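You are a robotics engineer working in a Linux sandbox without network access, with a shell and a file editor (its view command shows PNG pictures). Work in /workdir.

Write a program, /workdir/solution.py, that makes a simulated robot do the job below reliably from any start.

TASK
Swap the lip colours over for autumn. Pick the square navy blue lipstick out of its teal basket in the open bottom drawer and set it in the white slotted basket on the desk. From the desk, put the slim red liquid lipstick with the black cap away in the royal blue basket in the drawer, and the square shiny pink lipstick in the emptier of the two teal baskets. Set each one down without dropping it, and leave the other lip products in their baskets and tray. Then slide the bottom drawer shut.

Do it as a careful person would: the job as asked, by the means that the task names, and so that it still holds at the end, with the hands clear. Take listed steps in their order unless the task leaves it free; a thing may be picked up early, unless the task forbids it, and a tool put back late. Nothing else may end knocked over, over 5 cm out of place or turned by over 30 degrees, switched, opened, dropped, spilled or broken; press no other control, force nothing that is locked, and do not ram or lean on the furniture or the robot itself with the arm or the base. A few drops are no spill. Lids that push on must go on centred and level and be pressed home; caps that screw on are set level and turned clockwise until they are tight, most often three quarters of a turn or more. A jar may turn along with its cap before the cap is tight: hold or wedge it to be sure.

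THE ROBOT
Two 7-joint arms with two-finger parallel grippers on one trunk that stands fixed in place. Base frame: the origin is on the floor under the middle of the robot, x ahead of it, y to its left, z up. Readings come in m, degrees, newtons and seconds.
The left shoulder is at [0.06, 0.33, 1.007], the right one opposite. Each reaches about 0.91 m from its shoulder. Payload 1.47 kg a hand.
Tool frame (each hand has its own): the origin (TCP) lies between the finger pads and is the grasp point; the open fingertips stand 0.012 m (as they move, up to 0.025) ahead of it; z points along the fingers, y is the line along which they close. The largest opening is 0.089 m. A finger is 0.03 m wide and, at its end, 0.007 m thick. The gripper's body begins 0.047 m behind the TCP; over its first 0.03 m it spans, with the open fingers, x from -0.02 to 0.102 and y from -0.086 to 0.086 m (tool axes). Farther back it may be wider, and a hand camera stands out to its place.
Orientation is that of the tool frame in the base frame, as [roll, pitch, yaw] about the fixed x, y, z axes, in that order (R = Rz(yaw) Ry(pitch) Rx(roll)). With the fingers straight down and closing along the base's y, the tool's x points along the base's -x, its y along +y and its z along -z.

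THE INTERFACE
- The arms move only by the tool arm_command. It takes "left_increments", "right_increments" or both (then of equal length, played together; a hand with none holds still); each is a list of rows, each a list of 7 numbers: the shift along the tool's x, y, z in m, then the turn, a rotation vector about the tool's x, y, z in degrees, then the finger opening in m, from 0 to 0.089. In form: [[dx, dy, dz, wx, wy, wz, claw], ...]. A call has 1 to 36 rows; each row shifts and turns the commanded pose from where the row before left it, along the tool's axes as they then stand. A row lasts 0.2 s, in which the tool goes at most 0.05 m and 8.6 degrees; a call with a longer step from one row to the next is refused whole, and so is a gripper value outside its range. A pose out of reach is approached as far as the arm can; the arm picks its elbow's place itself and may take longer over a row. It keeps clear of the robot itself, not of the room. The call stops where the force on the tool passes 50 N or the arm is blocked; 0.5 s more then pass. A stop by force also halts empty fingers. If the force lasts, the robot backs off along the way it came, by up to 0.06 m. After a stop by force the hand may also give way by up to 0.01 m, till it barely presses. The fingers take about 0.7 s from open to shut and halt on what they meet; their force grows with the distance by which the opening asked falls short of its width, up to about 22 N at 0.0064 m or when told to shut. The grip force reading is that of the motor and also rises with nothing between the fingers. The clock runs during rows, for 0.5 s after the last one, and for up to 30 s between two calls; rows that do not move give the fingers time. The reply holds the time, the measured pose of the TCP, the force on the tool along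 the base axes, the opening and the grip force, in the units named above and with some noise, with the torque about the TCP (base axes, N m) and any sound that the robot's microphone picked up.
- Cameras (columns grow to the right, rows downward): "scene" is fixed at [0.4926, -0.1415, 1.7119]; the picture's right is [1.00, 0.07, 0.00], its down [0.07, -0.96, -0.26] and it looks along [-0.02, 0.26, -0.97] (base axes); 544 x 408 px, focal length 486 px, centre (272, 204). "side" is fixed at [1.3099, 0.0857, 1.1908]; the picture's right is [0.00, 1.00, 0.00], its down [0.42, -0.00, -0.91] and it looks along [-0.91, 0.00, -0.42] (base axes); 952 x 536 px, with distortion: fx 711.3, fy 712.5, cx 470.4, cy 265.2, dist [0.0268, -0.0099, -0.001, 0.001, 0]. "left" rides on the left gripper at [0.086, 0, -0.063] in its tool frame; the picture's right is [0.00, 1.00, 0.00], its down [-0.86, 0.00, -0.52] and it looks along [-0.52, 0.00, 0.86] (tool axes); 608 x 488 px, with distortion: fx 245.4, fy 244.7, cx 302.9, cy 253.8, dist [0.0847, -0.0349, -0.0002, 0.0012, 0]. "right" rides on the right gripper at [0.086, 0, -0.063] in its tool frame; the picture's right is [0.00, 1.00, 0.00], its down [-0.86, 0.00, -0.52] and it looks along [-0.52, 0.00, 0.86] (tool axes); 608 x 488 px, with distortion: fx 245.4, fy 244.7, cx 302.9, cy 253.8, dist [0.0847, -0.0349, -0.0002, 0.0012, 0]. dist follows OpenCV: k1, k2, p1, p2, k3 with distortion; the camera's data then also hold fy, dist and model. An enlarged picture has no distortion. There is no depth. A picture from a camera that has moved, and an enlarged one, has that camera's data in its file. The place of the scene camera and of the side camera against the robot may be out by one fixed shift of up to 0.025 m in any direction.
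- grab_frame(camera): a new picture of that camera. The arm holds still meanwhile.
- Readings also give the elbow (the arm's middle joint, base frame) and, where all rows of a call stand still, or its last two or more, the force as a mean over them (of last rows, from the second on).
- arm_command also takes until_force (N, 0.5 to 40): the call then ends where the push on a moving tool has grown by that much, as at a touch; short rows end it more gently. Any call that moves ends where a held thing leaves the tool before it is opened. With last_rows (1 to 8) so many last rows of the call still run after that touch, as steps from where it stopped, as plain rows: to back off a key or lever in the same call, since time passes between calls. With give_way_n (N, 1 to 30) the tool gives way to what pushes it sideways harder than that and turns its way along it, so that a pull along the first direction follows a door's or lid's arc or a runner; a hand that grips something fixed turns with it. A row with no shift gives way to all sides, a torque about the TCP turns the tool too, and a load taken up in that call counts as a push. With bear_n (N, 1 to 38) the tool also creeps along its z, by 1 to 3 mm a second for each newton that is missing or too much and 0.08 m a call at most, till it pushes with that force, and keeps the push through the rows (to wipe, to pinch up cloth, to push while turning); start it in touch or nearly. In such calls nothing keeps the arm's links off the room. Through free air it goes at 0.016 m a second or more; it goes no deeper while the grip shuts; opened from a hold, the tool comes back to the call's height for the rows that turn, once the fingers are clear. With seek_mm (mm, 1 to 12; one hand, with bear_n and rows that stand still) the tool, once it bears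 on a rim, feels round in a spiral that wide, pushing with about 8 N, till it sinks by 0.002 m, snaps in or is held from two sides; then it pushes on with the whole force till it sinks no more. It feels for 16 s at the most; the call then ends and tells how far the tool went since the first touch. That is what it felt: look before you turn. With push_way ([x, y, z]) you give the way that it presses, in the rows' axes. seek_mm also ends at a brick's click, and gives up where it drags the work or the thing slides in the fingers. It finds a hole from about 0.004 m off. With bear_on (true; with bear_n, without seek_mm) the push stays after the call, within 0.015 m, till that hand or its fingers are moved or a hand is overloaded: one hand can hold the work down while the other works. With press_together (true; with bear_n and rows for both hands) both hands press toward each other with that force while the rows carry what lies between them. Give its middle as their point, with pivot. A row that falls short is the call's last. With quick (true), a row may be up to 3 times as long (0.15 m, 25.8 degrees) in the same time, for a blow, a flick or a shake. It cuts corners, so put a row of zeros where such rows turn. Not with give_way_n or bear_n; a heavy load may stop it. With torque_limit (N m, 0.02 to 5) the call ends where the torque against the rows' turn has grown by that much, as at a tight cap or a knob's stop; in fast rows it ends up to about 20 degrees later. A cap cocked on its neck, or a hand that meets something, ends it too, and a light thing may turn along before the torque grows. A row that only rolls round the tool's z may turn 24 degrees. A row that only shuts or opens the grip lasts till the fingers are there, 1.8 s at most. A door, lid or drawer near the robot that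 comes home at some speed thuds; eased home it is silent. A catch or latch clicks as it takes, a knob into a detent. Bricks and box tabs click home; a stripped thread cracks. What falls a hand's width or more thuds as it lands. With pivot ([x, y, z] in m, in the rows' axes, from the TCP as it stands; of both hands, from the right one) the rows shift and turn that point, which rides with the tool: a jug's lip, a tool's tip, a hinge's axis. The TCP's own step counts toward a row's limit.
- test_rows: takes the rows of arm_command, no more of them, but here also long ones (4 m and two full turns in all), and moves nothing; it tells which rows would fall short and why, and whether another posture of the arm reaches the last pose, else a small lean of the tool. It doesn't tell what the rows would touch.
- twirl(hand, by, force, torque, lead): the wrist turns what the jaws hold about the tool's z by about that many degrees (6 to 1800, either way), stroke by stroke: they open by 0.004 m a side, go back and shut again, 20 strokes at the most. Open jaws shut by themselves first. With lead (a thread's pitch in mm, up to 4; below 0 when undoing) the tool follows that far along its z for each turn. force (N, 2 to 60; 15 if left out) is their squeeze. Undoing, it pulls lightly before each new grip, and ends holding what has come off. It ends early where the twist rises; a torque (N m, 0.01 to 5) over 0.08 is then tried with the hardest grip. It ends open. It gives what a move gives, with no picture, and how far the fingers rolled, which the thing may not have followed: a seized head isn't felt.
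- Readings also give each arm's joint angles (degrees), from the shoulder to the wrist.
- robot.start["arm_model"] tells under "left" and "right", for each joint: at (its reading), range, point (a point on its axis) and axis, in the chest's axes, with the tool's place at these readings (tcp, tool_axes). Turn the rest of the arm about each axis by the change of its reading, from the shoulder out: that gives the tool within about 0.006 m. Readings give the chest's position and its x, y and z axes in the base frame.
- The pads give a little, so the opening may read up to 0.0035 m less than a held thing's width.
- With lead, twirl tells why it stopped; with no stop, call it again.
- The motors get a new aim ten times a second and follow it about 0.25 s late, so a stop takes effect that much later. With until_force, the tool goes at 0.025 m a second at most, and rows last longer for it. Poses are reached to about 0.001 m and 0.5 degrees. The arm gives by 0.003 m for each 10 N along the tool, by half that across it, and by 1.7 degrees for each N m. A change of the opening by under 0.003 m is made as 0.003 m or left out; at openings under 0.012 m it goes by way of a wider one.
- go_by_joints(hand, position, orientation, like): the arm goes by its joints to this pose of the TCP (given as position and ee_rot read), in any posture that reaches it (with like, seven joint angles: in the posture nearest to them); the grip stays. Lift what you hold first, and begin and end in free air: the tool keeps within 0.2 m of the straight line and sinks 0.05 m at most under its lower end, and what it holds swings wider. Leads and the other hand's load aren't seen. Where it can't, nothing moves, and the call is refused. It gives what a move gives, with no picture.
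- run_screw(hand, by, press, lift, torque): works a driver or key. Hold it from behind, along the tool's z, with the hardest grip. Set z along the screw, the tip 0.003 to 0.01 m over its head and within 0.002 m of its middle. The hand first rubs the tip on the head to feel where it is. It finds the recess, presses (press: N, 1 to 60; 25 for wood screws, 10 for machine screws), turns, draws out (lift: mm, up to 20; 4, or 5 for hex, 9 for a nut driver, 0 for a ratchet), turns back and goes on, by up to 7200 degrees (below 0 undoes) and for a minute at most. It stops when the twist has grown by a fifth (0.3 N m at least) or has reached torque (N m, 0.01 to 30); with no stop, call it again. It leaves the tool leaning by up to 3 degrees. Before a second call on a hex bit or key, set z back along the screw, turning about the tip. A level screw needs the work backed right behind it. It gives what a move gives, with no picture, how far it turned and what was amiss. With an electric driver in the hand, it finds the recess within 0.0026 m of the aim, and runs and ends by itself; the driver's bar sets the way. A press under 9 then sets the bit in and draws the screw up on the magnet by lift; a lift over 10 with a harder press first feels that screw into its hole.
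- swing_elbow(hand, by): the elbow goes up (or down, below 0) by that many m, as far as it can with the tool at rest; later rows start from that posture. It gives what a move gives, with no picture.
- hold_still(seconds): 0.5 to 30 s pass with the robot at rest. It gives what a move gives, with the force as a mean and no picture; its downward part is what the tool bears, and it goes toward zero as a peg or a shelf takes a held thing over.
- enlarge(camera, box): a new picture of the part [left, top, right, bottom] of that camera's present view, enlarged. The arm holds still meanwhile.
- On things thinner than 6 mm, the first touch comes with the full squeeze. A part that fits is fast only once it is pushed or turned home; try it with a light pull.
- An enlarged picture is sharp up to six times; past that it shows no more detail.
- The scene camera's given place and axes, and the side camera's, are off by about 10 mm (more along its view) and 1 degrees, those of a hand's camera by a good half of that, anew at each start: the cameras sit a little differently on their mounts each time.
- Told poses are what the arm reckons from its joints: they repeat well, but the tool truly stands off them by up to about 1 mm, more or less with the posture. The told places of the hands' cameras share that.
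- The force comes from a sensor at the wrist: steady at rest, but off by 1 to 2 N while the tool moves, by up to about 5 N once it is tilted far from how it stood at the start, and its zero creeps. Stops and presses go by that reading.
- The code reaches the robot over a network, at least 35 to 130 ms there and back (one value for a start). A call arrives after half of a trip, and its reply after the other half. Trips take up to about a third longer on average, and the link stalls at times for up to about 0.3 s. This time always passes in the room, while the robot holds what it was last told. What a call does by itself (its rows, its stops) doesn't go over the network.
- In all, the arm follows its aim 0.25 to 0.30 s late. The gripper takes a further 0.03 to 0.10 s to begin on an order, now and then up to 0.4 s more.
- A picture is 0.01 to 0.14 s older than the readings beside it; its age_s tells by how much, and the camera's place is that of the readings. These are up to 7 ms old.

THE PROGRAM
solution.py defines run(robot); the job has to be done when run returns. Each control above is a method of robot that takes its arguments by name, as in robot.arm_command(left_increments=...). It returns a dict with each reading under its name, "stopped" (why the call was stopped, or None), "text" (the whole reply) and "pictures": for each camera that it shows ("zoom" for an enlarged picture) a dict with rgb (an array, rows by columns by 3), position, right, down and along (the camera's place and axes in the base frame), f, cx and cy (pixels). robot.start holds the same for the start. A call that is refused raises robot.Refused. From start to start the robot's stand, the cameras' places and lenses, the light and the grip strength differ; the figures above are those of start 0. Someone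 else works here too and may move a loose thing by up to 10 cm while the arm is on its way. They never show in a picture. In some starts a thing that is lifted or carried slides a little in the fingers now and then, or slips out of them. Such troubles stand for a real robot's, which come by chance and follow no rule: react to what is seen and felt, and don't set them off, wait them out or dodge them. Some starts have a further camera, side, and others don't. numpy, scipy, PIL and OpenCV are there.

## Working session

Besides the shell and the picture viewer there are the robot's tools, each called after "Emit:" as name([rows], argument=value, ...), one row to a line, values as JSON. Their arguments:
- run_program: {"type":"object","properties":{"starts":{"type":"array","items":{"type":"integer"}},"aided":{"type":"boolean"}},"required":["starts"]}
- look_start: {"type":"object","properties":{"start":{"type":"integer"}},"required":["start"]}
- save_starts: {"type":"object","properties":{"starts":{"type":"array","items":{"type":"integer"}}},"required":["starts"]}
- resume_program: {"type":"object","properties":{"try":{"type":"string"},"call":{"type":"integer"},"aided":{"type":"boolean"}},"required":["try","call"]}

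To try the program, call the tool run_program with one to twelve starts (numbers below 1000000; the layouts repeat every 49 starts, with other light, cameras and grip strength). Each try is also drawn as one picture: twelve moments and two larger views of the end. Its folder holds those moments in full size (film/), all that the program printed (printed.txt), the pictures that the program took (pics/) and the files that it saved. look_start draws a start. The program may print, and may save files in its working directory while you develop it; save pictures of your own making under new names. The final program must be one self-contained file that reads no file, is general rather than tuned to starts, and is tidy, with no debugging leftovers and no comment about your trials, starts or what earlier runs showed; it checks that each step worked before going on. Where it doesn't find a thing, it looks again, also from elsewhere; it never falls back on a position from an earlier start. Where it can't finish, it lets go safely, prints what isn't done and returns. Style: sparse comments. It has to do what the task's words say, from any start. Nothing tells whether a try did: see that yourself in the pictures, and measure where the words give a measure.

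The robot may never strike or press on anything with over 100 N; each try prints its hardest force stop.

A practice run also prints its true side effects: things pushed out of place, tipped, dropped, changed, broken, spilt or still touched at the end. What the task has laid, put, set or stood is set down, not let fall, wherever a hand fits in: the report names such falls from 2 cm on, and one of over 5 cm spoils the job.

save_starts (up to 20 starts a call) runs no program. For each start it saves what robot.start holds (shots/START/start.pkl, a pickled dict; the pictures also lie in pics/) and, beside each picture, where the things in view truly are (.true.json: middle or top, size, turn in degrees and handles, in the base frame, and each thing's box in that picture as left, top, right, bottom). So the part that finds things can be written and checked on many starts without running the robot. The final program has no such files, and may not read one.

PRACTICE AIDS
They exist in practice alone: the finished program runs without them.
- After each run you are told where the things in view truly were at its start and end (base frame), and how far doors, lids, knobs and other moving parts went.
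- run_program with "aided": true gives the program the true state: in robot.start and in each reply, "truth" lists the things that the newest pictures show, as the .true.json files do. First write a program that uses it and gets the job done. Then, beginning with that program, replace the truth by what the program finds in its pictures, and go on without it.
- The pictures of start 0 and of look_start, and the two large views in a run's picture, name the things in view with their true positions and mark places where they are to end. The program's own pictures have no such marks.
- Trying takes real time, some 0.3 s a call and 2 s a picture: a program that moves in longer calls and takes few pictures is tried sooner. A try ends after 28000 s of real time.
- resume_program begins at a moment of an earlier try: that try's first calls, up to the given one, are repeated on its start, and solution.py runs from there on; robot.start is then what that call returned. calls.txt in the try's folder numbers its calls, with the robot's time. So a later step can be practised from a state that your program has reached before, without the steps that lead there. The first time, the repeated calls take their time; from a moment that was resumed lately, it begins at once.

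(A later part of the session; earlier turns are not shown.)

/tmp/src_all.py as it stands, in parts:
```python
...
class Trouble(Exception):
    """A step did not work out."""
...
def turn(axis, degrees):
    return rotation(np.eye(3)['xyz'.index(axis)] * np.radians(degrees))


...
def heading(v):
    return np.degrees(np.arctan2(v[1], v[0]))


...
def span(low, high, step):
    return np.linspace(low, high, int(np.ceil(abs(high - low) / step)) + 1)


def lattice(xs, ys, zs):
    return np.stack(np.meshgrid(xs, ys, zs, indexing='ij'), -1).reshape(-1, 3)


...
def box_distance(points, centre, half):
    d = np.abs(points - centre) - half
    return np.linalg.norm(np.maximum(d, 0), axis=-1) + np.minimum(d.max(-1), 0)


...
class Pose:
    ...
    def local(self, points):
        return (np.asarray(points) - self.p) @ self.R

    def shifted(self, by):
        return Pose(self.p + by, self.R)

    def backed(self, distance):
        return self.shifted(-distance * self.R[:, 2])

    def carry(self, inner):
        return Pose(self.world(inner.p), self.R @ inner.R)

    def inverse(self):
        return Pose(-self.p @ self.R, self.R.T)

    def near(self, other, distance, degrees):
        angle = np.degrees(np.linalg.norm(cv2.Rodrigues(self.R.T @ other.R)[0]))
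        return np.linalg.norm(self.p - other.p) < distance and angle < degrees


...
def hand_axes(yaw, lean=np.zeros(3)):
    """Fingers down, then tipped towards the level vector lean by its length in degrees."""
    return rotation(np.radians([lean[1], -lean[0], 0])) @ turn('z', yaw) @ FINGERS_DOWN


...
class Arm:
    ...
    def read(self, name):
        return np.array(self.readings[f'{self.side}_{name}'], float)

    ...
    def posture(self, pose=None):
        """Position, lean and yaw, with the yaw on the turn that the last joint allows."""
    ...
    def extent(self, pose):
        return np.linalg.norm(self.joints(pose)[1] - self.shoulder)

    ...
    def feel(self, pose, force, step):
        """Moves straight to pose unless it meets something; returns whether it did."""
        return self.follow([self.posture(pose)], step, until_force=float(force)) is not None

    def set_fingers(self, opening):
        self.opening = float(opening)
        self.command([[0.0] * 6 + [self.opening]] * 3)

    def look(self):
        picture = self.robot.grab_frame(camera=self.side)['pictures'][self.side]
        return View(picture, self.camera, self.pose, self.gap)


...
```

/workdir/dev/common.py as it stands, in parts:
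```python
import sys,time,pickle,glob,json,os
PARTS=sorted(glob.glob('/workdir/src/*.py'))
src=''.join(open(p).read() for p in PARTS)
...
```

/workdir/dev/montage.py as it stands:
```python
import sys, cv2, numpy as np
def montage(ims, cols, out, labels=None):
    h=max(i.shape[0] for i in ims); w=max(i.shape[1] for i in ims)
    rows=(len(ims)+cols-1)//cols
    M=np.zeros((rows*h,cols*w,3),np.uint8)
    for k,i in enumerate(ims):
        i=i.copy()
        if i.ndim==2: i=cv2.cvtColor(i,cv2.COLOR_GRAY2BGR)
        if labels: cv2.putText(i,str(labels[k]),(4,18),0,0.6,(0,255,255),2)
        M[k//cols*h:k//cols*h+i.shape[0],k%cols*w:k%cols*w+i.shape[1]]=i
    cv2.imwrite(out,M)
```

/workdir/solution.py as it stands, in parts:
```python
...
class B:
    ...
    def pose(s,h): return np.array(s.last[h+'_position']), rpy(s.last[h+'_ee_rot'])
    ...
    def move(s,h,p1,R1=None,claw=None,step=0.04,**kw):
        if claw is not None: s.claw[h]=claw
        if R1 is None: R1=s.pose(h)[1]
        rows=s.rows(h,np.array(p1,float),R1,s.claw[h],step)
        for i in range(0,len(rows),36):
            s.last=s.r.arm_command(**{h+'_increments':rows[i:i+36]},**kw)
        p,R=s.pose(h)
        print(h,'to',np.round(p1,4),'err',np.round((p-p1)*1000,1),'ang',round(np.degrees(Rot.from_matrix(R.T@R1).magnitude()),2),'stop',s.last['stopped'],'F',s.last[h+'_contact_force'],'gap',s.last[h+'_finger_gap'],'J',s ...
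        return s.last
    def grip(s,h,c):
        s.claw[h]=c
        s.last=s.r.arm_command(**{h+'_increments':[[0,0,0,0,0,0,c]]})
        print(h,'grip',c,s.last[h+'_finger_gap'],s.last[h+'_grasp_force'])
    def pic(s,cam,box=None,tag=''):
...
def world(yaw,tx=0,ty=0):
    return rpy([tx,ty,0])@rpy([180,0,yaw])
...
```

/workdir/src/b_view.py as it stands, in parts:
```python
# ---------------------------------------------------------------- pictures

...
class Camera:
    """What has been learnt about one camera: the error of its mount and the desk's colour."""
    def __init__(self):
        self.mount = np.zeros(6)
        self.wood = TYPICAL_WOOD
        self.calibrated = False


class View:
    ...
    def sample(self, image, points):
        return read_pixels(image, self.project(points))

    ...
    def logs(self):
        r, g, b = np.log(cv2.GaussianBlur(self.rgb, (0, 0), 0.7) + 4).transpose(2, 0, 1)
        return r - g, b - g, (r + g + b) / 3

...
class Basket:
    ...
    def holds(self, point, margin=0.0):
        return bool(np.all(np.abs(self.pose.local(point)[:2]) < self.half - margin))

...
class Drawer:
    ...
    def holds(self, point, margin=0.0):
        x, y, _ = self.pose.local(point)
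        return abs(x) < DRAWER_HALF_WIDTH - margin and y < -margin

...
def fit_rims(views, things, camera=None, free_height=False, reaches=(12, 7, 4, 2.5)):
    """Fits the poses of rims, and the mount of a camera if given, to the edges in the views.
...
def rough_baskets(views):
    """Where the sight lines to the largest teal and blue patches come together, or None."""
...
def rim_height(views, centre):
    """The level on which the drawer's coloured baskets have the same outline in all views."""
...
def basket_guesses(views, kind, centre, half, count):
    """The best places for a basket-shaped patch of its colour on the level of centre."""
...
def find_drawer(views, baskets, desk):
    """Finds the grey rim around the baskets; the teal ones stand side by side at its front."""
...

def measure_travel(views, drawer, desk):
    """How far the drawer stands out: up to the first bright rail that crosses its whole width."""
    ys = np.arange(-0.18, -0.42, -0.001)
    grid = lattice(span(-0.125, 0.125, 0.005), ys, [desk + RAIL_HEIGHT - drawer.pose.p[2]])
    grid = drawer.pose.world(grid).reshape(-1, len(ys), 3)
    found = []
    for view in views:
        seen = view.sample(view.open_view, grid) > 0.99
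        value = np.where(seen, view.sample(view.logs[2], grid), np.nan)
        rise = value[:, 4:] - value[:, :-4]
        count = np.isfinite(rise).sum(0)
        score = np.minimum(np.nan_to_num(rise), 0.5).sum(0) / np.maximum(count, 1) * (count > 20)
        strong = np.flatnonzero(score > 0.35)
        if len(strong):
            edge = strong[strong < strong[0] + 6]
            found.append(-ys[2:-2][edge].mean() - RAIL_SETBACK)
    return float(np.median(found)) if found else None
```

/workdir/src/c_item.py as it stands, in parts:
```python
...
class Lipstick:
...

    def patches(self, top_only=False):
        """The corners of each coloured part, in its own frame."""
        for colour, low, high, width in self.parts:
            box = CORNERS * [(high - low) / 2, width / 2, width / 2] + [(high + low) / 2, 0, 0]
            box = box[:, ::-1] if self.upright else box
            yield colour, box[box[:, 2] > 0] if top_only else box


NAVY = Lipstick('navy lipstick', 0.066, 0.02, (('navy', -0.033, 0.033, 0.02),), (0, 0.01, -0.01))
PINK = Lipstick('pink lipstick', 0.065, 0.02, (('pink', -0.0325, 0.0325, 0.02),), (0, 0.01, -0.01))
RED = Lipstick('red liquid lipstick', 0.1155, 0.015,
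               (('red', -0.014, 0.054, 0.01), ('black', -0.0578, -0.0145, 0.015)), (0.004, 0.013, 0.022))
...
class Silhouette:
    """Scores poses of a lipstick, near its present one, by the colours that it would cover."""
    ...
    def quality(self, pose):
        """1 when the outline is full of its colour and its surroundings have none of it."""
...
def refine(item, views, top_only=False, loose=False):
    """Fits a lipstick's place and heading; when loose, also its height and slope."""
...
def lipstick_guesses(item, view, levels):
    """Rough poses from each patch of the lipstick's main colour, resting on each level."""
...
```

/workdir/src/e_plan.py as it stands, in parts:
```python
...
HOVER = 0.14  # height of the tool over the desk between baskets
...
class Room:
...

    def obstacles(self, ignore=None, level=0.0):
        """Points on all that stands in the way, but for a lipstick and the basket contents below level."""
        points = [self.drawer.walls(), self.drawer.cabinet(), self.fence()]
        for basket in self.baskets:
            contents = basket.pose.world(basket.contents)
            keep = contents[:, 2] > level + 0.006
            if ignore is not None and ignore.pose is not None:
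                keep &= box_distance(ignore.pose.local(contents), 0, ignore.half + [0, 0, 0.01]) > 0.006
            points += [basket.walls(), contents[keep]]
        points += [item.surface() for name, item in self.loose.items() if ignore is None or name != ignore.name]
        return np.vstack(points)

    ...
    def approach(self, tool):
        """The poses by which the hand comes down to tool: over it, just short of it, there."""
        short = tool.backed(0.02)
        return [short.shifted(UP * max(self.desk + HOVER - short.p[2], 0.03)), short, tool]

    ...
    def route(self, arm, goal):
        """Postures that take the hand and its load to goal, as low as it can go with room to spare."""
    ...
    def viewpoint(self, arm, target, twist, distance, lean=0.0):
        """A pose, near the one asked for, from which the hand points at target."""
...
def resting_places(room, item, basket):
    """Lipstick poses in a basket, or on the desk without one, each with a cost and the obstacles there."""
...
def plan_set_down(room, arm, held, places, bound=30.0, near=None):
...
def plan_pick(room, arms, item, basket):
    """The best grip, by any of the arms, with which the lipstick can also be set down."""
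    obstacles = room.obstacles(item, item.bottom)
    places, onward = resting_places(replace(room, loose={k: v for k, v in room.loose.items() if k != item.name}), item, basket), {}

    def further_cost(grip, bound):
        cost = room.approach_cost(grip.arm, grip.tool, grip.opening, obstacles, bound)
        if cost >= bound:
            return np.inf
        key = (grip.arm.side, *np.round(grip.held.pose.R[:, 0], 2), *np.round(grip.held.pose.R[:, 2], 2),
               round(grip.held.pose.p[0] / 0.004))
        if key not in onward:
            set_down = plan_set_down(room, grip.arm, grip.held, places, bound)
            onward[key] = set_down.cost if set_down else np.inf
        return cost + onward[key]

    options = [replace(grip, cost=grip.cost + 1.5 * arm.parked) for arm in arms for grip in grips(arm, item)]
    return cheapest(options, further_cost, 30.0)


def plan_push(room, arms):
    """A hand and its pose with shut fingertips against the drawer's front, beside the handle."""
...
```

```bash
cd /workdir; cat > src/f_job.py <<'E'
# ---------------------------------------------------------------- the job

PARK = (0.22, 0.08, 0.10)  # ahead of, outside of and over the shoulder
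MIN_QUALITY = 0.45
ATTEMPTS = 6


class Job:
    def __init__(self, robot):
        self.robot = robot
        readings = dict(robot.start)
        self.arms = [Arm(robot, side, readings) for side in ('left', 'right')]
        self.arm = self.arms[0]
        self.room = None
        self.white = self.blue = self.emptier = None

    # ---- getting about

    def go(self, pose, step=0.035):
        self.arm.move(self.room.route(self.arm, pose), step)

    def views_of(self, target, *stances):
        """One view for each stance: twist, distance and lean."""
        views = []
        for twist, *rest in stances:
            self.go(self.room.viewpoint(self.arm, target, self.arm.sign * twist, *rest))
            views.append(self.arm.look())
        return views

    def park(self, arm):
        if not arm.parked:
            home = arm.shoulder + np.array(PARK) * [1, arm.sign, 1]
            clear = np.array([home[0] + 0.06, arm.sign * max(arm.sign * arm.pose.p[1], 0.1), home[2]])
            first, last = [Pose(p, hand_axes(heading(p - arm.shoulder) - 110 * arm.sign)) for p in (clear, home)]
            arm.move(self.room.route(arm, first) + [arm.posture(last)], 0.04)
            arm.parked = True

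    def engage(self, arm):
        for other in self.arms:
            if other is not arm:
                self.park(other)
        self.arm = arm
        if not arm.camera.calibrated:
            self.calibrate()

    # ---- finding things

    def survey(self):
        pictures = list(self.robot.start['pictures'].values())
        rough = rough_baskets([View(picture, Camera()) for picture in pictures])
        if rough is None:
            for arm in self.arms:
                arm.move([arm.posture() + [-0.06, 0.04 * arm.sign, 0.1, 0, 0, 0]])
            pictures += [self.robot.grab_frame(camera=name)['pictures'][name] for name in ('scene', 'left', 'right')]
            rough = rough_baskets([View(picture, Camera()) for picture in pictures])
        if rough is None:
            raise Trouble('the open drawer is not to be seen')
        teal, blue = rough
        frame = Pose(teal, turn('z', heading(teal - blue) - 90))
        self.room = Room(teal[2] - DRAWER_FLOOR - BASKET_DEPTH, Drawer(Pose(frame.world([0, 0.1, 0.01]), frame.R), 0.3))
        self.engage(self.arms[0])
        views = self.find_white()
        for item in (RED, PINK):
            found = self.recognise(item, views)
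            if found is not None:
                self.room.loose[item.name] = found

    def calibrate(self):
        """Measures the camera's mount, the baskets and the drawer in views from all round."""
        arm, room, views = self.arm, self.room, []
        arm.opening = OPEN
        for stances in (((-125, 0.2, 0), (-85, 0.17, 12), (-45, 0.19, 0), (10, 0.19, 0)), ((-20, 0.24, 10), (-100, 0.24, 0))):
            middle = room.drawer.pose.world([0, -0.11, -0.01])
            views += self.views_of(middle, *stances)
            arm.camera.mount = np.zeros(6)
            middle[2] = rim_height(views, middle)
            baskets = basket_guesses(views, 'teal', middle, 0.27, 2) + basket_guesses(views, 'blue', middle, 0.27, 1)
            if len(baskets) < 3 or min(fit_rims(views, baskets, arm.camera, True, (16, 10, 5, 3, 2.5))) < 0.7:
                continue
            desk = baskets[0].floor - BASKET_BASE - DRAWER_FLOOR
            drawer = find_drawer(views, baskets, desk)
            if drawer is not None:
                drawer.travel = measure_travel(views, drawer, desk)
                if drawer.travel:
                    break
        else:
            raise Trouble('the baskets in the drawer cannot be made out')
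        arm.camera.calibrated = True
        arm.camera.wood = desk_colour(views, drawer, desk)
        #D note('calibrated', arm.side, 'desk', round(desk, 4), 'drawer', mm(drawer.pose.p), round(heading(drawer.pose.R[:, 0]), 1), 'travel', round(drawer.travel, 4), [mm(b.pose.p) for b in baskets], 'wood', arm.camera.wood.round(2))
        if not room.baskets:
            room.desk, room.drawer, room.baskets = desk, drawer, baskets
            bare = [basket.survey(views) for basket in baskets]
            self.emptier, self.blue = baskets[int(bare[1] > bare[0])], baskets[2]
            self.first_views = views

    def find_white(self):
        """Finds the white basket on the desk; returns the views taken."""
        room = self.room
        for spot in ([0.03, 0.17], [0.12, 0.22], [0.0, 0.3]):
            target = np.r_[room.drawer.pose.world(np.r_[spot, 0])[:2], room.desk]
            views = self.views_of(target, (-10, 0.27, 0), (-100, 0.25, 10))
            guesses = basket_guesses(views, 'white', target + UP * (BASKET_DEPTH + BASKET_BASE), 0.33, 4)
            guesses = [guess for guess in guesses if not room.drawer.holds(guess.pose.p)]
            shares = [fit_rims(views, [guess])[0] for guess in guesses]
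            #D note('white', [(mm(g.pose.p), round(s, 2)) for g, s in zip(guesses, shares)])
            if max(shares, default=0) > 0.75:
                best = guesses[int(np.argmax(shares))]
                if self.white is None:
                    self.white = best
                    room.baskets.append(best)
                self.white.pose = best.pose
                return views
        raise Trouble('the white basket is not to be found')

    def recognise(self, item, views):
        """The best match for a lipstick in the views, if it is good enough."""
        room = self.room
        floors = [room.desk, self.blue.floor, self.blue.floor + LAYER]
        guesses = []
        for view, level in itertools.product(views, floors):
            for guess in lipstick_guesses(item, view, [level]):
                if room.drawer.holds(guess.pose.p) == (level > room.desk) and room.in_range(guess.pose.p):
                    guesses.append(replace(guess, quality=Silhouette(guess, views).quality(guess.pose)))
        guesses.sort(key=lambda guess: -guess.quality)
        matches = [refine(guess, views) for guess in guesses[:5]]
        #D note('recognise', item.name, len(guesses), [(show(m)) for m in matches])
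        return max((match for match in matches if match.quality > MIN_QUALITY), key=lambda match: match.quality, default=None)

    def search(self, item, last_seen):
        room = self.room
        self.arm.opening = OPEN
        spots = [[0, -0.12], [0, 0.15], [0.1, 0.22], [0, -0.24]]
        targets = [room.drawer.pose.world([x, y, -0.05]) for x, y in spots]
        if last_seen is not None:
            targets.insert(0, np.r_[last_seen[:2], targets[0][2]])
        for target in targets:
            found = self.recognise(item, self.views_of(target, (-20, 0.2, 0), (-110, 0.18, 15)))
            if found is not None:
                return found
        return None

    # ---- moving a lipstick

    def transfer(self, item, basket):
        room = self.room
        found = room.loose.get(item.name) or self.recognise(item, self.first_views)
        last_seen = None
        for _ in range(ATTEMPTS):
            try:
                if self.arm.held is None:
                    found = found or self.search(item, last_seen)
                    if found is None:
                        break
                    if basket.holds(found.pose.p, 0.005):
                        return
                    room.loose[item.name], last_seen = found, found.pose.p
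                    goal = self.pick(found, basket)
                found = None
                placed = self.set_down(goal)
                last_seen = placed.pose.p
                found = self.confirm(placed)
                if found is not None and basket.holds(found.pose.p, 0.005):
                    return
            except Slipped as trouble:
                #D note('slipped', trouble)
                found, last_seen = None, self.arm.pose.p
                self.rise()
            except Trouble as trouble:
                #D note('trouble', trouble)
                found = None
                self.rise()
        raise Trouble(f'the {item.name} could not be put in its place')

    def rise(self):
        arm = self.arm
        if arm.pose.p[2] < self.room.desk + HOVER - 0.01:
            over, short, _ = self.room.approach(arm.pose)
            arm.move([arm.posture(short), arm.posture(over)], 0.012)

    def confirm(self, item):
        seen = refine(item, [self.arm.look()])
        #D note('confirm', show(item), '->', show(seen))
        return seen if seen.quality > MIN_QUALITY else None

    def pick(self, item, basket):
        """Takes the lipstick; returns the basket, or None if it must first be relaid on the desk."""
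        room = self.room
        for _ in range(4):
            goal, grip = basket, plan_pick(room, self.arms, item, basket)
            if grip is None:
                goal, grip = None, plan_pick(room, self.arms, item, None)
            if grip is None:
                raise Trouble(f'there is no room to grip the {item.name}')
            #D note('grip', describe(grip))
            self.engage(grip.arm)
            self.arm.opening = grip.opening
            self.go(room.approach(grip.tool)[0])
            seen = self.confirm(item)
            if seen is None:
                raise Trouble(f'the {item.name} is no longer there')
            tool = seen.pose.carry(item.pose.inverse()).carry(grip.tool)
            settled, item = seen.pose.near(item.pose, 0.004, 12 if item.upright else 4), seen
            room.loose[item.name] = item
            if settled:
                break
        arm = self.arm
        over, short, _ = room.approach(tool)
        arm.move([arm.posture(over), arm.posture(short)], 0.01, until_force=6.0)
        #D arm.look()
        if arm.feel(tool.backed(0.0 if item.upright else -0.004), 3.0, 0.0015):
            if (tool.p - arm.pose.p) @ tool.R[:, 2] > 0.004:
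                raise Trouble(f'the fingers met something beside the {item.name}')
            arm.move([arm.posture(arm.pose.backed(0.001))])
        #D note('at grip', mm(tool.local(arm.pose.p), 1), arm.read('contact_force'))
        held = replace(grip.held, pose=grip.held.pose.shifted(arm.pose.local(tool.p) * [1, 0, 1]))
        arm.set_fingers(0.0)
        #D note('gripped', arm.gap, arm.read('grasp_force'), arm.read('contact_force'))
        if not -0.005 < arm.gap - item.width < 0.003:
            arm.set_fingers(grip.opening)
            raise Trouble(f'the fingers did not close on the {item.name}')
        arm.held = held
        room.take(item)
        self.rise()
        #D arm.look()
        return goal

    def set_down(self, basket):
        """Lowers what is held until it rests, and lets go; returns it as it then lies."""
        room, arm = self.room, self.arm
        for _ in range(4):
            plan = plan_set_down(room, arm, arm.held, resting_places(room, arm.held, basket), near=arm.pose)
            if plan is None:
                raise Trouble(f'there is no room to set the {arm.held.name} down')
            #D note('set down', describe(plan))
            over, short, tool = room.approach(plan.tool)
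            self.go(over, 0.02)
            if basket is None or self.still_there(basket):
                break
        arm.move([arm.posture(short)], 0.01, until_force=6.0)
        #D arm.look()
        if not arm.feel(tool.backed(-LAYER - 0.006), 3.0, 0.0015):
            raise Trouble(f'the {arm.held.name} found nothing to rest on')
        #D note('touched', mm(tool.local(arm.pose.p), 1), arm.read('contact_force'))
        arm.move([arm.posture(arm.pose.shifted(UP * 0.0005))])
        placed = replace(arm.held, pose=arm.pose.carry(arm.held.pose))
        arm.held = None
        arm.set_fingers(plan.opening)
        room.loose[placed.name] = placed
        self.rise()
        return placed

    def still_there(self, basket):
        """Checks a basket from above, and finds it anew if it has been moved."""
        trial = replace(basket)
        share = fit_rims([self.arm.look()], [trial])[0]
        #D note('basket', basket.kind, round(share, 2), mm(trial.pose.p - basket.pose.p, 1))
        if share > 0.6:
            unmoved = trial.pose.near(basket.pose, 0.004, 3)
            if not unmoved:
                basket.pose = trial.pose
            return unmoved
        if basket is self.white:
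            self.find_white()
            return False
        return True

    # ---- the drawer

    def shut_drawer(self):
        room = self.room
        push = plan_push(room, self.arms)
        if push is None:
            raise Trouble('neither hand can get at the drawer')
        #D note('push', describe(push))
        for other in self.arms:
            if other is not push.arm:
                self.park(other)
        arm = self.arm = push.arm
        out, travel = room.drawer.pose.R[:, 1], room.drawer.travel
        over, short, before = room.approach(push.tool.shifted(0.025 * out))
        arm.opening = 0.0
        self.go(over)
        arm.move([arm.posture(short), arm.posture(before)], 0.01, until_force=6.0)
        #D arm.look()
        arm.feel(push.tool.shifted(-0.02 * out), 38, 0.003)
        #D note('drawer', mm(arm.pose.p - push.tool.p, 1), arm.read('contact_force'))
        arm.feel(push.tool.shifted((0.015 - travel) * out), 38, 0.008)
        #D note('drawer', mm(arm.pose.p - push.tool.p, 1), arm.read('contact_force'))
        arm.feel(push.tool.shifted((-0.012 - travel) * out), 10, 0.001)
        #D note('drawer', mm(arm.pose.p - push.tool.p, 1), arm.read('contact_force'), travel)
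        arm.move([arm.posture(arm.pose.shifted(0.08 * out))], 0.02)
        room.drawer = Drawer(room.drawer.pose.shifted(-travel * out))
        room.baskets = [self.white]
        room.loose = {}
        #D arm.look()
        self.rise()


def run(robot):
    job = Job(robot)
    steps = [('finding the baskets', job.survey),
             ('putting the navy lipstick in the white basket', lambda: job.transfer(NAVY, job.white)),
             ('putting the red liquid lipstick in the blue basket', lambda: job.transfer(RED, job.blue)),
             ('putting the pink lipstick in the emptier teal basket', lambda: job.transfer(PINK, job.emptier)),
             ('shutting the drawer', job.shut_drawer)]
    try:
        while steps:
            steps[0][1]()
            steps.pop(0)
    except (Trouble, robot.Refused) as trouble:
        print(f'Not done: {", ".join(name for name, _ in steps)}; {trouble}.')
    job.park(job.arm)
E
python - <<'E'
s=open('/workdir/src/e_plan.py').read()
s=s.replace('''    def obstacles(self''','''    def in_range(self, point):
        x, y, _ = self.drawer.pose.local(point)
        return abs(x) < 0.4 and -self.drawer.travel < y < 0.45

    def take(self, item):
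        self.loose.pop(item.name, None)
        for basket in self.baskets:
            basket.contents = basket.contents[~item.covers(basket.pose.world(basket.contents))]

    def obstacles(self''')
s=s.replace('''            if ignore is not None and ignore.pose is not None:
                keep &= box_distance(ignore.pose.local(contents), 0, ignore.half + [0, 0, 0.01]) > 0.006
''','''            if ignore is not None:
                keep &= ~ignore.covers(contents)
''')
open('/workdir/src/e_plan.py','w').write(s)
s=open('/workdir/src/c_item.py').read()
s=s.replace('''    def patches(self''','''    def covers(self, points):
        return box_distance(self.pose.local(points), 0, self.half + [0, 0, 0.01]) < 0.008

    def patches(self''')
open('/workdir/src/c_item.py','w').write(s)
s=open('/workdir/src/b_view.py').read()
s=s.replace('''def measure_travel(''','''def desk_colour(views, drawer, desk):
    strip = drawer.pose.world(lattice(span(-0.14, 0.14, 0.005), span(0.04, 0.3, 0.005), [desk - drawer.pose.p[2]]))
    samples = np.vstack([np.c_[view.sample(view.logs[0], strip), view.sample(view.logs[1], strip)]
                         [view.sample(view.open_view, strip) > 0.99] for view in views])
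    return np.median(samples, axis=0) if len(samples) > 200 else TYPICAL_WOOD


def measure_travel(''')
open('/workdir/src/b_view.py','w').write(s)
E
cat > dev/devtail.py <<'E'


# ================= dev logging
import pickle, traceback, time
_LOG = []
_STATE = dict(D=np.zeros(3), n=0, pics=0, clock=0, file=None, truth={})

def note(*a):
    if _STATE['file'] is None:
        _STATE['file'] = open('notes.txt', 'w')
    print(f"[{_STATE['n']} p{_STATE['pics']} t{_STATE['clock']:.0f}]", *a, file=_STATE['file'], flush=True)

def mm(p, digits=0):
    v = (np.asarray(p) * 1000).round(digits)
    return '(' + ' '.join(f'{x:g}' for x in v) + ')'

def show(i):
    return f"{'U' if i.upright else 'L'}{mm(i.pose.p, 1)} h{heading(i.pose.R[:, 0]):.0f} q{i.quality:.2f}"

def describe(c):
    q = c.arm.posture(c.tool)
    return (f"{c.arm.side} cost {c.cost:.1f} p {mm(q[:3])} lean {q[3:5].round()} yaw {q[5]:.0f} ext {c.arm.extent(c.tool):.3f} open {c.opening:.3f}"
            + (f" hold {mm(c.held.pose.p)}" if c.held else ''))

class _Spy:
    def __init__(self, robot):
        self._r, self.Refused, self.start = robot, robot.Refused, robot.start
        _LOG.append(('start', {}, self._strip(robot.start, True)))
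        self._truth(robot.start)

    def _strip(self, r, start=False):
        r = dict(r)
        r['pictures'] = {c: dict(p, rgb=cv2.imencode('.png', np.asarray(p['rgb']))[1]) for c, p in (r.get('pictures') or {}).items()}
        return r

    def _truth(self, r):
        tr = r.get('truth')
        for t in (tr['things'] if isinstance(tr, dict) else tr or []):
            if 'centre' in t and any(k in t['name'] for k in ('navy', 'red liq', 'pink-c', 'basket', 'lip drawer')):
                v = np.r_[t['centre'], t.get('yaw', 0) / 2000, t.get('tilt', 0) / 2000, t.get('now', 0)]
                old = _STATE['truth'].get(t['name'])
                if old is None or np.abs(v - old).max() > 0.0025:
                    _STATE['truth'][t['name']] = v
                    note('   TRUE', t['name'], mm(t['centre']), t.get('yaw'), t.get('tilt'), t.get('now', ''))

    def __getattr__(self, name):
        def call(**kw):
            r = getattr(self._r, name)(**kw)
            _STATE['n'] += 1
            _STATE['pics'] += name in ('grab_frame', 'enlarge')
            _STATE['clock'] = r.get('clock', _STATE['clock'])
            _LOG.append((name, kw, self._strip(r)))
            if r.get('stopped'):
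                note('   stopped:', str(r['stopped'])[:200])
            for k in r:
                if 'sound' in k or 'hear' in k:
                    note('   ', k, r[k])
            self._truth(r)
            return r
        return call

_run = run

def run(robot):
    t = time.process_time()
    try:
        _run(_Spy(robot))
    except Exception:
        note(traceback.format_exc())
        print('CRASH')
    note('end; cpu', round(time.process_time() - t))
    pickle.dump(_LOG, open('log.pkl', 'wb'))
E
cat > dev/build.py <<'E'
import sys,glob,re
src=''.join(open(p).read() for p in sorted(glob.glob('/workdir/src/*.py')))
if 'final' in sys.argv:
    src=''.join(l for l in src.splitlines(True) if not l.lstrip().startswith('#D '))
else:
    src=re.sub(r'(?m)^(\s*)#D ',r'\1',src)+open('/workdir/dev/devtail.py').read()
compile(src,'solution.py','exec')
open('/workdir/solution.py','w').write(src)
print(len(src.splitlines()),'lines')
E
python dev/build.py
```

```text
1459 lines
```

Emit:
run_program(starts=[0], aided=true)

```text
start 0: the program ran to its end; ended at 407 s after 132 calls; force stops 0; side effects: none; picture: runs/006_start0/film.png
truly, at the start (base frame, m): navy-cased mocha lipstick middle [0.509, 0.002, 0.74], turned 163.0 degrees; white basket top [0.72, 0.3, 0.722], turned -90.0 degrees; red liquid lipstick middle [0.51, 0.256, 0.728], turned 180.0 degrees; blue basket top [0.543, -0.147, 0.73], turned 179.0 degrees; pink-cased rose lipstick middle [0.58, 0.26, 0.735], turned 180.0 degrees; nudes basket top [0.532, 0.017, 0.73], turned -179.0 degrees; lip drawer middle [0.6, -0.083, 0.747], slid to 0.32 (shut 0.0, open 0.32); beige concealer middle [0.51, -0.298, 0.928], turned 180.0 degrees; bronzer compact lid middle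 [0.585, -0.28, 0.93], turned to -0.0 degrees (shut 0.0, open 125.0); bronzer compact middle [0.585, -0.28, 0.924], turned 180.0 degrees; beige concealer cap middle [0.51, -0.319, 0.928], turned 180.0 degrees; teal-cased black mascara middle [0.525, -0.301, 0.832], turned 180.0 degrees; hand mirror middle [0.6, -0.37, 1.026], turned -172.0 degrees; blue basket middle [0.543, -0.147, 0.756], turned 179.0 degrees; copper lip gloss middle [0.518, -0.137, 0.738], turned 177.0 degrees; plum liquid lipstick middle [0.539, -0.137, 0.738], turned 177.0 degrees
truly, at the end (base frame, m): navy-cased mocha lipstick middle [0.722, 0.316, 0.732], turned -180.0 degrees; white basket top [0.72, 0.299, 0.722], turned -90.0 degrees; red liquid lipstick middle [0.539, -0.126, 0.738], turned 177.0 degrees; blue basket top [0.543, -0.147, 0.73], turned 179.0 degrees; pink-cased rose lipstick middle [0.524, 0.018, 0.745], turned -179.0 degrees; nudes basket top [0.531, 0.017, 0.73], turned -179.0 degrees; lip drawer middle [0.6, -0.083, 0.747], slid to 0.32 (shut 0.0, open 0.32); hand mirror middle [0.6, -0.37, 1.026], turned -172.0 degrees; beige concealer cap middle [0.51, -0.319, 0.928], turned 180.0 degrees; beige concealer middle [0.51, -0.298, 0.928], turned 180.0 degrees; comb middle [0.6, -0.52, 1.022], turned 174.0 degrees; face drawer middle [0.6, -0.403, 0.939], slid to 0.0 (shut 0.0, open 0.32); eye drawer middle [0.6, -0.403, 0.843], slid to 0.0 (shut 0.0, open 0.32)
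truly, parts that move: lip drawer slides from 0 (shut) to 320 (open) mm: 320 at the start, 320 to 320 on the way, 320 at the end; bronzer compact lid turns from 0 (shut) to 125 (open) degrees: -0 at the start, -0 to -0 on the way, -0 at the end; face drawer slides from 0 (shut) to 320 (open) mm: 0 at the start, 0 to 0 on the way, 0 at the end; clear-capped taupe lipstick sleeve turns from 0 (shut) to 540 (open) degrees: 0 at the start, 0 to 0 on the way, 0 at the end; eye drawer slides from 0 (shut) to 320 (open) mm: 0 at the start, 0 to 0 on the way, 0 at the end
Not done: putting the pink lipstick in the emptier teal basket, shutting the drawer; the pink lipstick could not be put in its place.
```

```bash
cd /workdir; cut -c1-260 runs/006_start0/notes.txt; ls runs/006_start0/pics | wc -l
```

```text
[0 p0 t0]    TRUE navy-cased mocha lipstick (509 2 740) 163.0 90 
[0 p0 t0]    TRUE red liquid lipstick (510 256 728) 180.0 90 
[0 p0 t0]    TRUE pink-cased rose lipstick (580 260 735) 180.0 0 
[0 p0 t0]    TRUE lip drawer (600 -83 747) None None 0.32
[0 p0 t0]    TRUE blue basket (543 -147 756) 179.0 0 
[1 p0 t4]    TRUE pink-cased rose lipstick cap (580 260 767) 180.0 0 
[1 p0 t4]    TRUE red liquid lipstick cap (510 236 728) 180.0 90 
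[2 p0 t6]    TRUE nudes basket (532 17 756) -179.0 0 
[4 p1 t9]    TRUE navy-cased mocha lipstick cap (499 -30 740) 163.0 90 
[9 p4 t14] calibrated left desk 0.7203 drawer (604 113 792) 0.0 travel 0.3193 ['(532 17 784)', '(663 13 784)', '(544 -146 784)'] wood [ 0.11 -0.13]
[10 p4 t17]    TRUE white basket (720 300 748) -90.0 0 
[13 p6 t21] white [('(721 300 776)', np.float64(1.0))]
[13 p6 t21] recognise red liquid lipstick 8 ['L(510.3 238.7 727.8) h91 q0.61', 'L(510.3 238.7 727.8) h91 q0.61', 'L(510.1 278.4 727.8) h-90 q0.38', 'L(510.1 278.4 727.8) h-90 q0.38', 'L(668.3 -104.1 737.8) h104 q0.00']
[13 p6 t21] recognise pink lipstick 119 ['U(580.8 259.5 752.8) h-4 q0.71', 'U(580.8 259.4 752.8) h-4 q0.71', 'U(580.8 259.5 752.8) h86 q0.71', 'U(580.9 259.5 752.8) h-4 q0.71', 'U(580.8 259.5 752.8) h-4 q0.70']
[13 p6 t21] recognise navy lipstick 436 ['L(504.4 -15 740.3) h72 q0.76', 'L(504.4 -15 740.3) h72 q0.76', 'L(504.4 -15 740.3) h72 q0.76', 'L(504.1 -17.1 758.3) h72 q0.68', 'L(504.1 -17.1 758.3) h72 q0.68']
[13 p6 t21] grip left cost 11.9 p (514 5 763) lean [-15. -25.] yaw -106 ext 0.485 open 0.030 hold (9 -0 30)
[15 p7 t30] confirm L(504.4 -15 740.3) h72 q0.76 -> L(504.1 -15.2 740.3) h72 q0.86
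[18 p8 t39]    stopped: stopped in row 17 (left hand): the force on the tool changed by as much as was asked; the commanded pose now lies on the row's line, as far along as the tool got
[19 p8 t40] at grip (0.5 -0.3 0.7) [ 0.2 -0.8 -0.3]
[20 p8 t41] gripped 0.0204 22.0 [ 0.2 -0.6 -0.2]
[21 p8 t44]    TRUE navy-cased mocha lipstick (515 10 840) 162.0 90 
[21 p8 t44]    TRUE navy-cased mocha lipstick cap (505 -22 840) 162.0 90 
[22 p9 t44] set down left cost 1.6 p (721 321 754) lean [ -0. -28.] yaw -90 ext 0.594 open 0.030 hold (8 -0 29)
[23 p9 t50]    TRUE navy-cased mocha lipstick (720 326 839) -180.0 90 
[23 p9 t50]    TRUE navy-cased mocha lipstick cap (720 293 839) -180.0 90 
[24 p10 t50] basket white 0.94 (-0.2 0.4 0)
[25 p10 t54]    TRUE navy-cased mocha lipstick (721 326 751) -179.0 90 
[25 p10 t54]    TRUE navy-cased mocha lipstick cap (721 293 751) -179.0 90 
[27 p11 t58]    stopped: stopped in row 18 (left hand): the force on the tool changed by as much as was asked; the commanded pose now lies on the row's line, as far along as the tool got
[27 p11 t58]    TRUE navy-cased mocha lipstick (722 315 732) -180.0 90 
[27 p11 t58]    TRUE navy-cased mocha lipstick cap (722 282 732) -180.0 90 
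[27 p11 t58] touched (0.9 -1.4 2.1) [ 0.3 -0.6  0.1]
[31 p12 t64] confirm L(721.8 298.7 730.9) h90 q0.76 -> L(722 299.5 730.9) h90 q0.79
[31 p12 t64] grip left cost 4.6 p (510 268 749) lean [  0. -20.] yaw 91 ext 0.374 open 0.039 hold (-21 0 30)
[33 p13 t75] confirm L(510.3 238.7 727.8) h91 q0.61 -> L(510.4 235.6 727.8) h90 q0.64
[36 p14 t84]    stopped: stopped in row 17 (left hand): the force on the tool changed by as much as was asked; the commanded pose now lies on the row's line, as far along as the tool got
[37 p14 t85] at grip (-0.1 0 -0.1) [-0.3 -0.5 -0.2]
[38 p14 t86] gripped 0.0151 21.4 [ 0.1 -0.5 -0.3]
[39 p14 t89]    TRUE red liquid lipstick (509 263 838) 180.0 90 
[39 p14 t89]    TRUE red liquid lipstick cap (509 243 838) 180.0 90 
[40 p15 t89] set down left cost 0.8 p (544 -117 777) lean [ -0. -20.] yaw 89 ext 0.532 open 0.025 hold (-21 0 30)
[41 p15 t94]    TRUE red liquid lipstick (546 -118 837) 179.0 91 
[41 p15 t94]    TRUE red liquid lipstick cap (545 -138 837) 179.0 91 
[42 p16 t94] basket blue 0.91 (-0.4 0 0)
[43 p16 t98]    TRUE red liquid lipstick (544 -118 774) 179.0 91 
[43 p16 t98]    TRUE red liquid lipstick cap (544 -138 773) 179.0 91 
[45 p17 t102]    stopped: stopped in row 17 (left hand): the force on the tool changed by as much as was asked; the commanded pose now lies on the row's line, as far along as the tool got
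[45 p17 t102]    TRUE red liquid lipstick (545 -127 754) 179.0 91 
[45 p17 t102]    TRUE red liquid lipstick cap (544 -146 754) 179.0 90 
[45 p17 t102] touched (-0.1 0.4 1.1) [ 0.2 -0.5  0.4]
[47 p17 t104]    TRUE red liquid lipstick cap (547 -146 751) 180.0 91 
[48 p17 t106]    TRUE red liquid lipstick (539 -126 738) 177.0 90 
[49 p18 t106] confirm L(544.5 -146.7 754.7) h89 q0.61 -> L(539.1 -142.5 754.7) h87 q0.40
[52 p19 t116]    TRUE red liquid lipstick cap (538 -145 738) 177.0 90 
[53 p20 t116] recognise red liquid lipstick 10 ['L(538.1 -143.1 737.8) h86 q0.57', 'L(538.1 -143 737.8) h86 q0.57', 'L(530.3 -141.3 755.8) h77 q0.43', 'L(540.8 -103.1 737.8) h-91 q0.31', 'L(531.8 -90.1 737.8) h-128 q-0.03']
[53 p20 t116] grip left cost 0.2 p (581 259 765) lean [0. 0.] yaw -94 ext 0.449 open 0.044 hold (0 0 12)
[55 p21 t120] confirm U(580.8 259.5 752.8) h-4 q0.71 -> U(580.1 259.4 752.8) h1 q0.82
[58 p22 t128] at grip (-0 0.1 -0.4) [-0.1 -0.1  0.4]
[59 p22 t130]    TRUE pink-cased rose lipstick (580 260 735) -179.0 0 
[59 p22 t130]    TRUE pink-cased rose lipstick cap (580 260 767) -179.0 0 
[59 p22 t130] gripped 0.0199 21.8 [-0.1  0.   0.2]
[60 p22 t132]    TRUE pink-cased rose lipstick (580 260 828) -179.0 0 
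[60 p22 t132]    TRUE pink-cased rose lipstick cap (580 260 861) -179.0 0 
[61 p23 t132] set down left cost 0.7 p (524 17 776) lean [0. 0.] yaw -89 ext 0.484 open 0.030 hold (0 0 13)
[62 p23 t137]    TRUE pink-cased rose lipstick (524 17 828) -179.0 0 
[62 p23 t137]    TRUE pink-cased rose lipstick cap (524 17 860) -179.0 0 
[63 p24 t137] basket teal 0.91 (-0.7 -0.6 0)
[64 p24 t140]    TRUE pink-cased rose lipstick (524 18 764) -179.0 0 
[64 p24 t140]    TRUE pink-cased rose lipstick cap (524 18 796) -179.0 0 
[66 p25 t144]    stopped: stopped in row 16 (left hand): the force on the tool changed by as much as was asked; the commanded pose now lies on the row's line, as far along as the tool got
[66 p25 t144]    TRUE pink-cased rose lipstick (524 18 744) -179.0 0 
[66 p25 t144]    TRUE pink-cased rose lipstick cap (524 18 777) -179.0 0 
[66 p25 t144] touched (-0.1 0 -0.3) [-0.6  0.3  0.5]
[70 p26 t149] confirm U(524.4 17.3 763.1) h1 q0.71 -> U(524.7 28.7 763.1) h-6 q0.29
[74 p28 t154] recognise pink lipstick 210 ['U(524.4 18.2 762.8) h12 q0.36', 'U(524.4 18.1 762.8) h12 q0.36', 'U(524.4 18.1 762.8) h12 q0.36', 'L(663.8 -155.2 740.3) h102 q0.34', 'U(524.4 18.1 762.8) h12 q0.36']
[78 p30 t163] recognise pink lipstick 209 ['L(634.5 -141.2 758.3) h92 q0.59', 'L(634.5 -141.1 758.3) h92 q0.59', 'L(510.8 -131.1 740.3) h90 q0.57', 'U(524.8 19.2 762.8) h58 q0.41', 'U(524.8 19.2 762.8) h58 q0.41']
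[78 p30 t163] grip left cost 12.6 p (636 -123 780) lean [ -6. -20.] yaw 93 ext 0.629 open 0.030 hold (-9 -0 27)
[80 p31 t184] confirm L(634.5 -141.1 758.3) h92 q0.59 -> L(631.3 -150.4 758.3) h86 q0.60
[80 p31 t184] grip left cost 15.9 p (636 -129 781) lean [ -9. -28.] yaw 87 ext 0.626 open 0.030 hold (-9 0 30)
[82 p32 t197] confirm L(631.3 -150.4 758.3) h86 q0.60 -> L(632.1 -152.1 758.3) h87 q0.57
[85 p33 t202]    stopped: stopped in row 5 (left hand): the force on the tool changed by as much as was asked; the commanded pose now lies on the row's line, as far along as the tool got
[85 p33 t202] trouble the fingers met something beside the pink lipstick
[90 p35 t213] recognise pink lipstick 167 ['L(633.3 -136 758.3) h86 q0.64', 'L(633.3 -136 758.3) h86 q0.64', 'L(636.7 -138.2 740.3) h85 q0.61', 'U(617.6 -8.5 762.8) h16 q0.41', 'L(510.7 -131 740.3) h89 q0.40']
[90 p35 t213] grip left cost 13.3 p (634 -119 778) lean [ -1. -20.] yaw 86 ext 0.610 open 0.030 hold (-9 0 24)
[93 p36 t242] confirm L(633.3 -136 758.3) h86 q0.64 -> L(633.2 -126.7 758.3) h86 q0.53
[93 p36 t242] grip left cost 13.1 p (634 -114 776) lean [ -1. -10.] yaw 86 ext 0.627 open 0.030 hold (-10 0 20)
[95 p37 t261] confirm L(633.2 -126.7 758.3) h86 q0.53 -> L(633.5 -124.8 758.3) h86 q0.57
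[98 p38 t267]    stopped: stopped in row 5 (left hand): the force on the tool changed by as much as was asked; the commanded pose now lies on the row's line, as far along as the tool got
[98 p38 t267] trouble the fingers met something beside the pink lipstick
[103 p40 t277] recognise pink lipstick 167 ['L(633.4 -136 758.3) h87 q0.63', 'L(633.4 -136 758.3) h87 q0.63', 'L(636.9 -138.7 740.3) h85 q0.60', 'L(510.7 -131.2 740.3) h89 q0.45', 'L(510.7 -131.2 740.3) h89 q0.45']
[103 p40 t277] grip left cost 13.2 p (634 -119 778) lean [ -1. -20.] yaw 87 ext 0.610 open 0.030 hold (-9 0 24)
[106 p41 t306] confirm L(633.4 -136 758.3) h87 q0.63 -> L(633.4 -126.5 758.3) h86 q0.52
[106 p41 t306] grip left cost 12.7 p (634 -113 776) lean [ -1. -10.] yaw 86 ext 0.627 open 0.030 hold (-10 0 20)
[108 p42 t323] confirm L(633.4 -126.5 758.3) h86 q0.52 -> L(633.5 -124.9 758.3) h86 q0.54
[111 p43 t328]    stopped: stopped in row 5 (left hand): the force on the tool changed by as much as was asked; the commanded pose now lies on the row's line, as far along as the tool got
[111 p43 t328] trouble the fingers met something beside the pink lipstick
[116 p45 t339] recognise pink lipstick 167 ['L(643.4 -137.6 740.3) h90 q0.62', 'L(641.9 -135 758.3) h93 q0.55', 'L(641.9 -134.9 758.3) h92 q0.55', 'L(629.5 15.6 758.3) h63 q0.42', 'U(618.6 -12 762.8) h6 q0.39']
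[116 p45 t339] grip left cost 16.3 p (646 -126 763) lean [ -7. -28.] yaw 91 ext 0.627 open 0.030 hold (0 0 26)
[119 p46 t357] confirm L(643.4 -137.6 740.3) h90 q0.62 -> L(642.6 -136.5 740.3) h89 q0.40
[119 p46 t357] trouble the pink lipstick is no longer there
[123 p48 t366] recognise pink lipstick 181 ['L(643.1 -137.6 740.3) h90 q0.65', 'L(642.7 -135.1 758.3) h92 q0.57', 'L(642.8 -135.3 758.3) h92 q0.57', 'L(629.6 13.5 758.3) h60 q0.39', 'U(619.1 -11.6 762.8) h11 q0.40']
[123 p48 t366] grip left cost 16.8 p (646 -126 763) lean [ -7. -28.] yaw 91 ext 0.627 open 0.030 hold (0 0 26)
[126 p49 t385] confirm L(643.1 -137.6 740.3) h90 q0.65 -> L(642.1 -161.1 740.3) h90 q0.64
[126 p49 t385] grip left cost 18.2 p (645 -139 763) lean [ -7. -28.] yaw 91 ext 0.633 open 0.030 hold (-9 0 30)
[128 p50 t390] confirm L(642.1 -161.1 740.3) h90 q0.64 -> L(642 -157.7 740.3) h89 q0.66
[129 p50 t395]    stopped: stopped in row 11 (left hand): the force on the tool changed by as much as was asked; the commanded pose now lies on the row's line, as far along as the tool got
[129 p50 t395] trouble the left arm did not get through: stopped in row 11 (left hand): the force on the tool changed by as much as was asked; the commanded pose now lies on the row's line, as far along as the tool got
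[132 p50 t407] end; cpu 141
108
```

View /workdir/runs/006_start0/film.png

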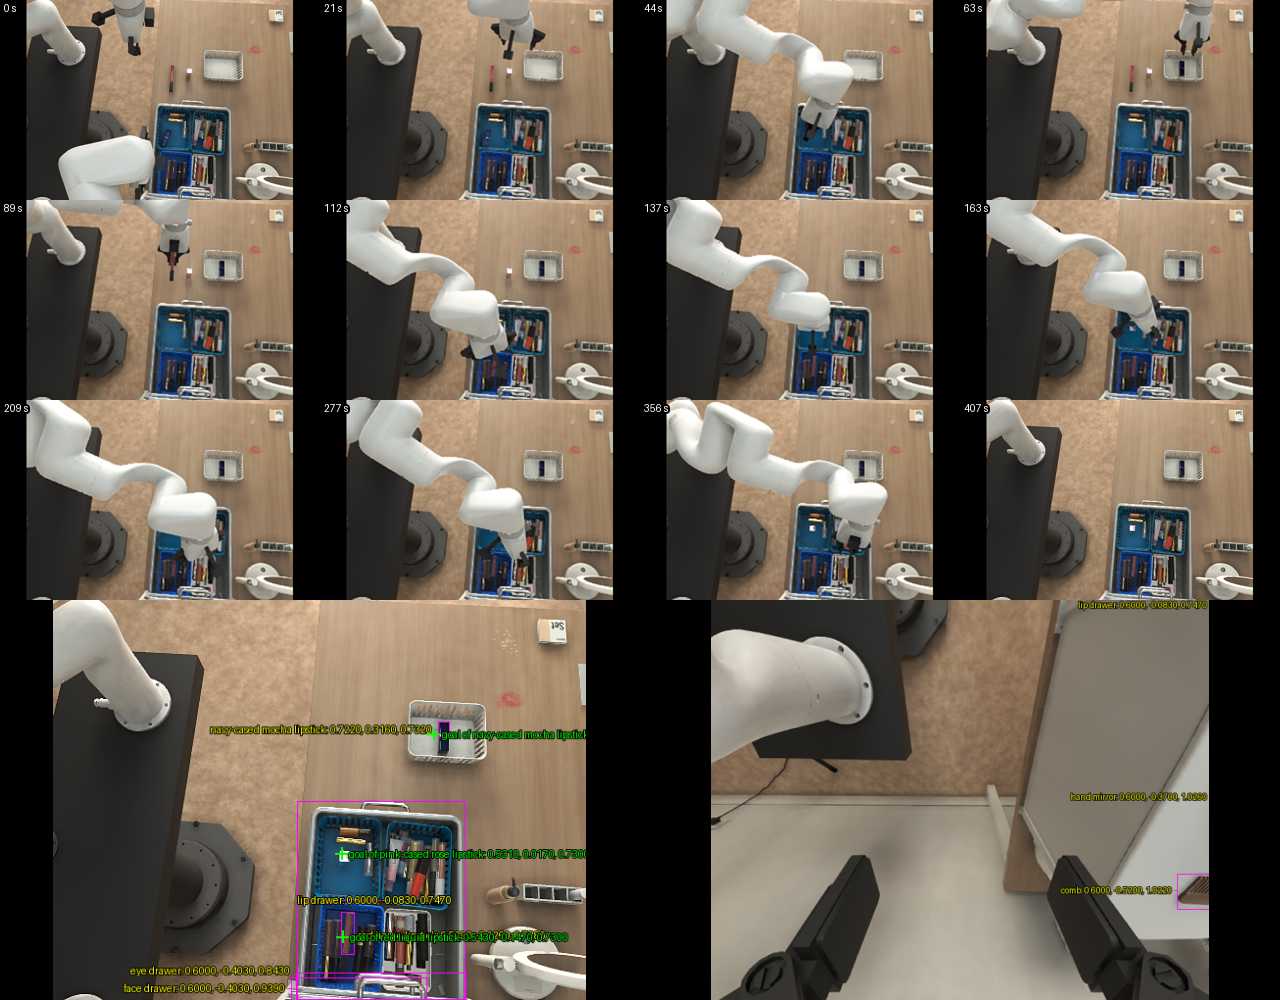

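```bash
cd /workdir/dev; cat > pics.py <<'E'
import pickle,cv2,sys,numpy as np,glob
from montage import montage
def load(run):
    L=pickle.load(open(glob.glob(f'/workdir/runs/{run}')[0]+'/log.pkl','rb'))
    return [cv2.imdecode(list(r['pictures'].values())[0]['rgb'],1) for n,k,r in L if n in('grab_frame','enlarge')]
if __name__=='__main__':
    P=load(sys.argv[1]); idx=[int(a) for a in sys.argv[2:]]
    montage([P[k-1][20:420,60:548,::-1].copy() for k in idx],4 if len(idx)>6 else 3,'m1.png',idx)
E
python pics.py 006_start0 7 8 9 10 13 14 15 16 18 21 22 23 24 25 26 28
```

```text
(no output)
```

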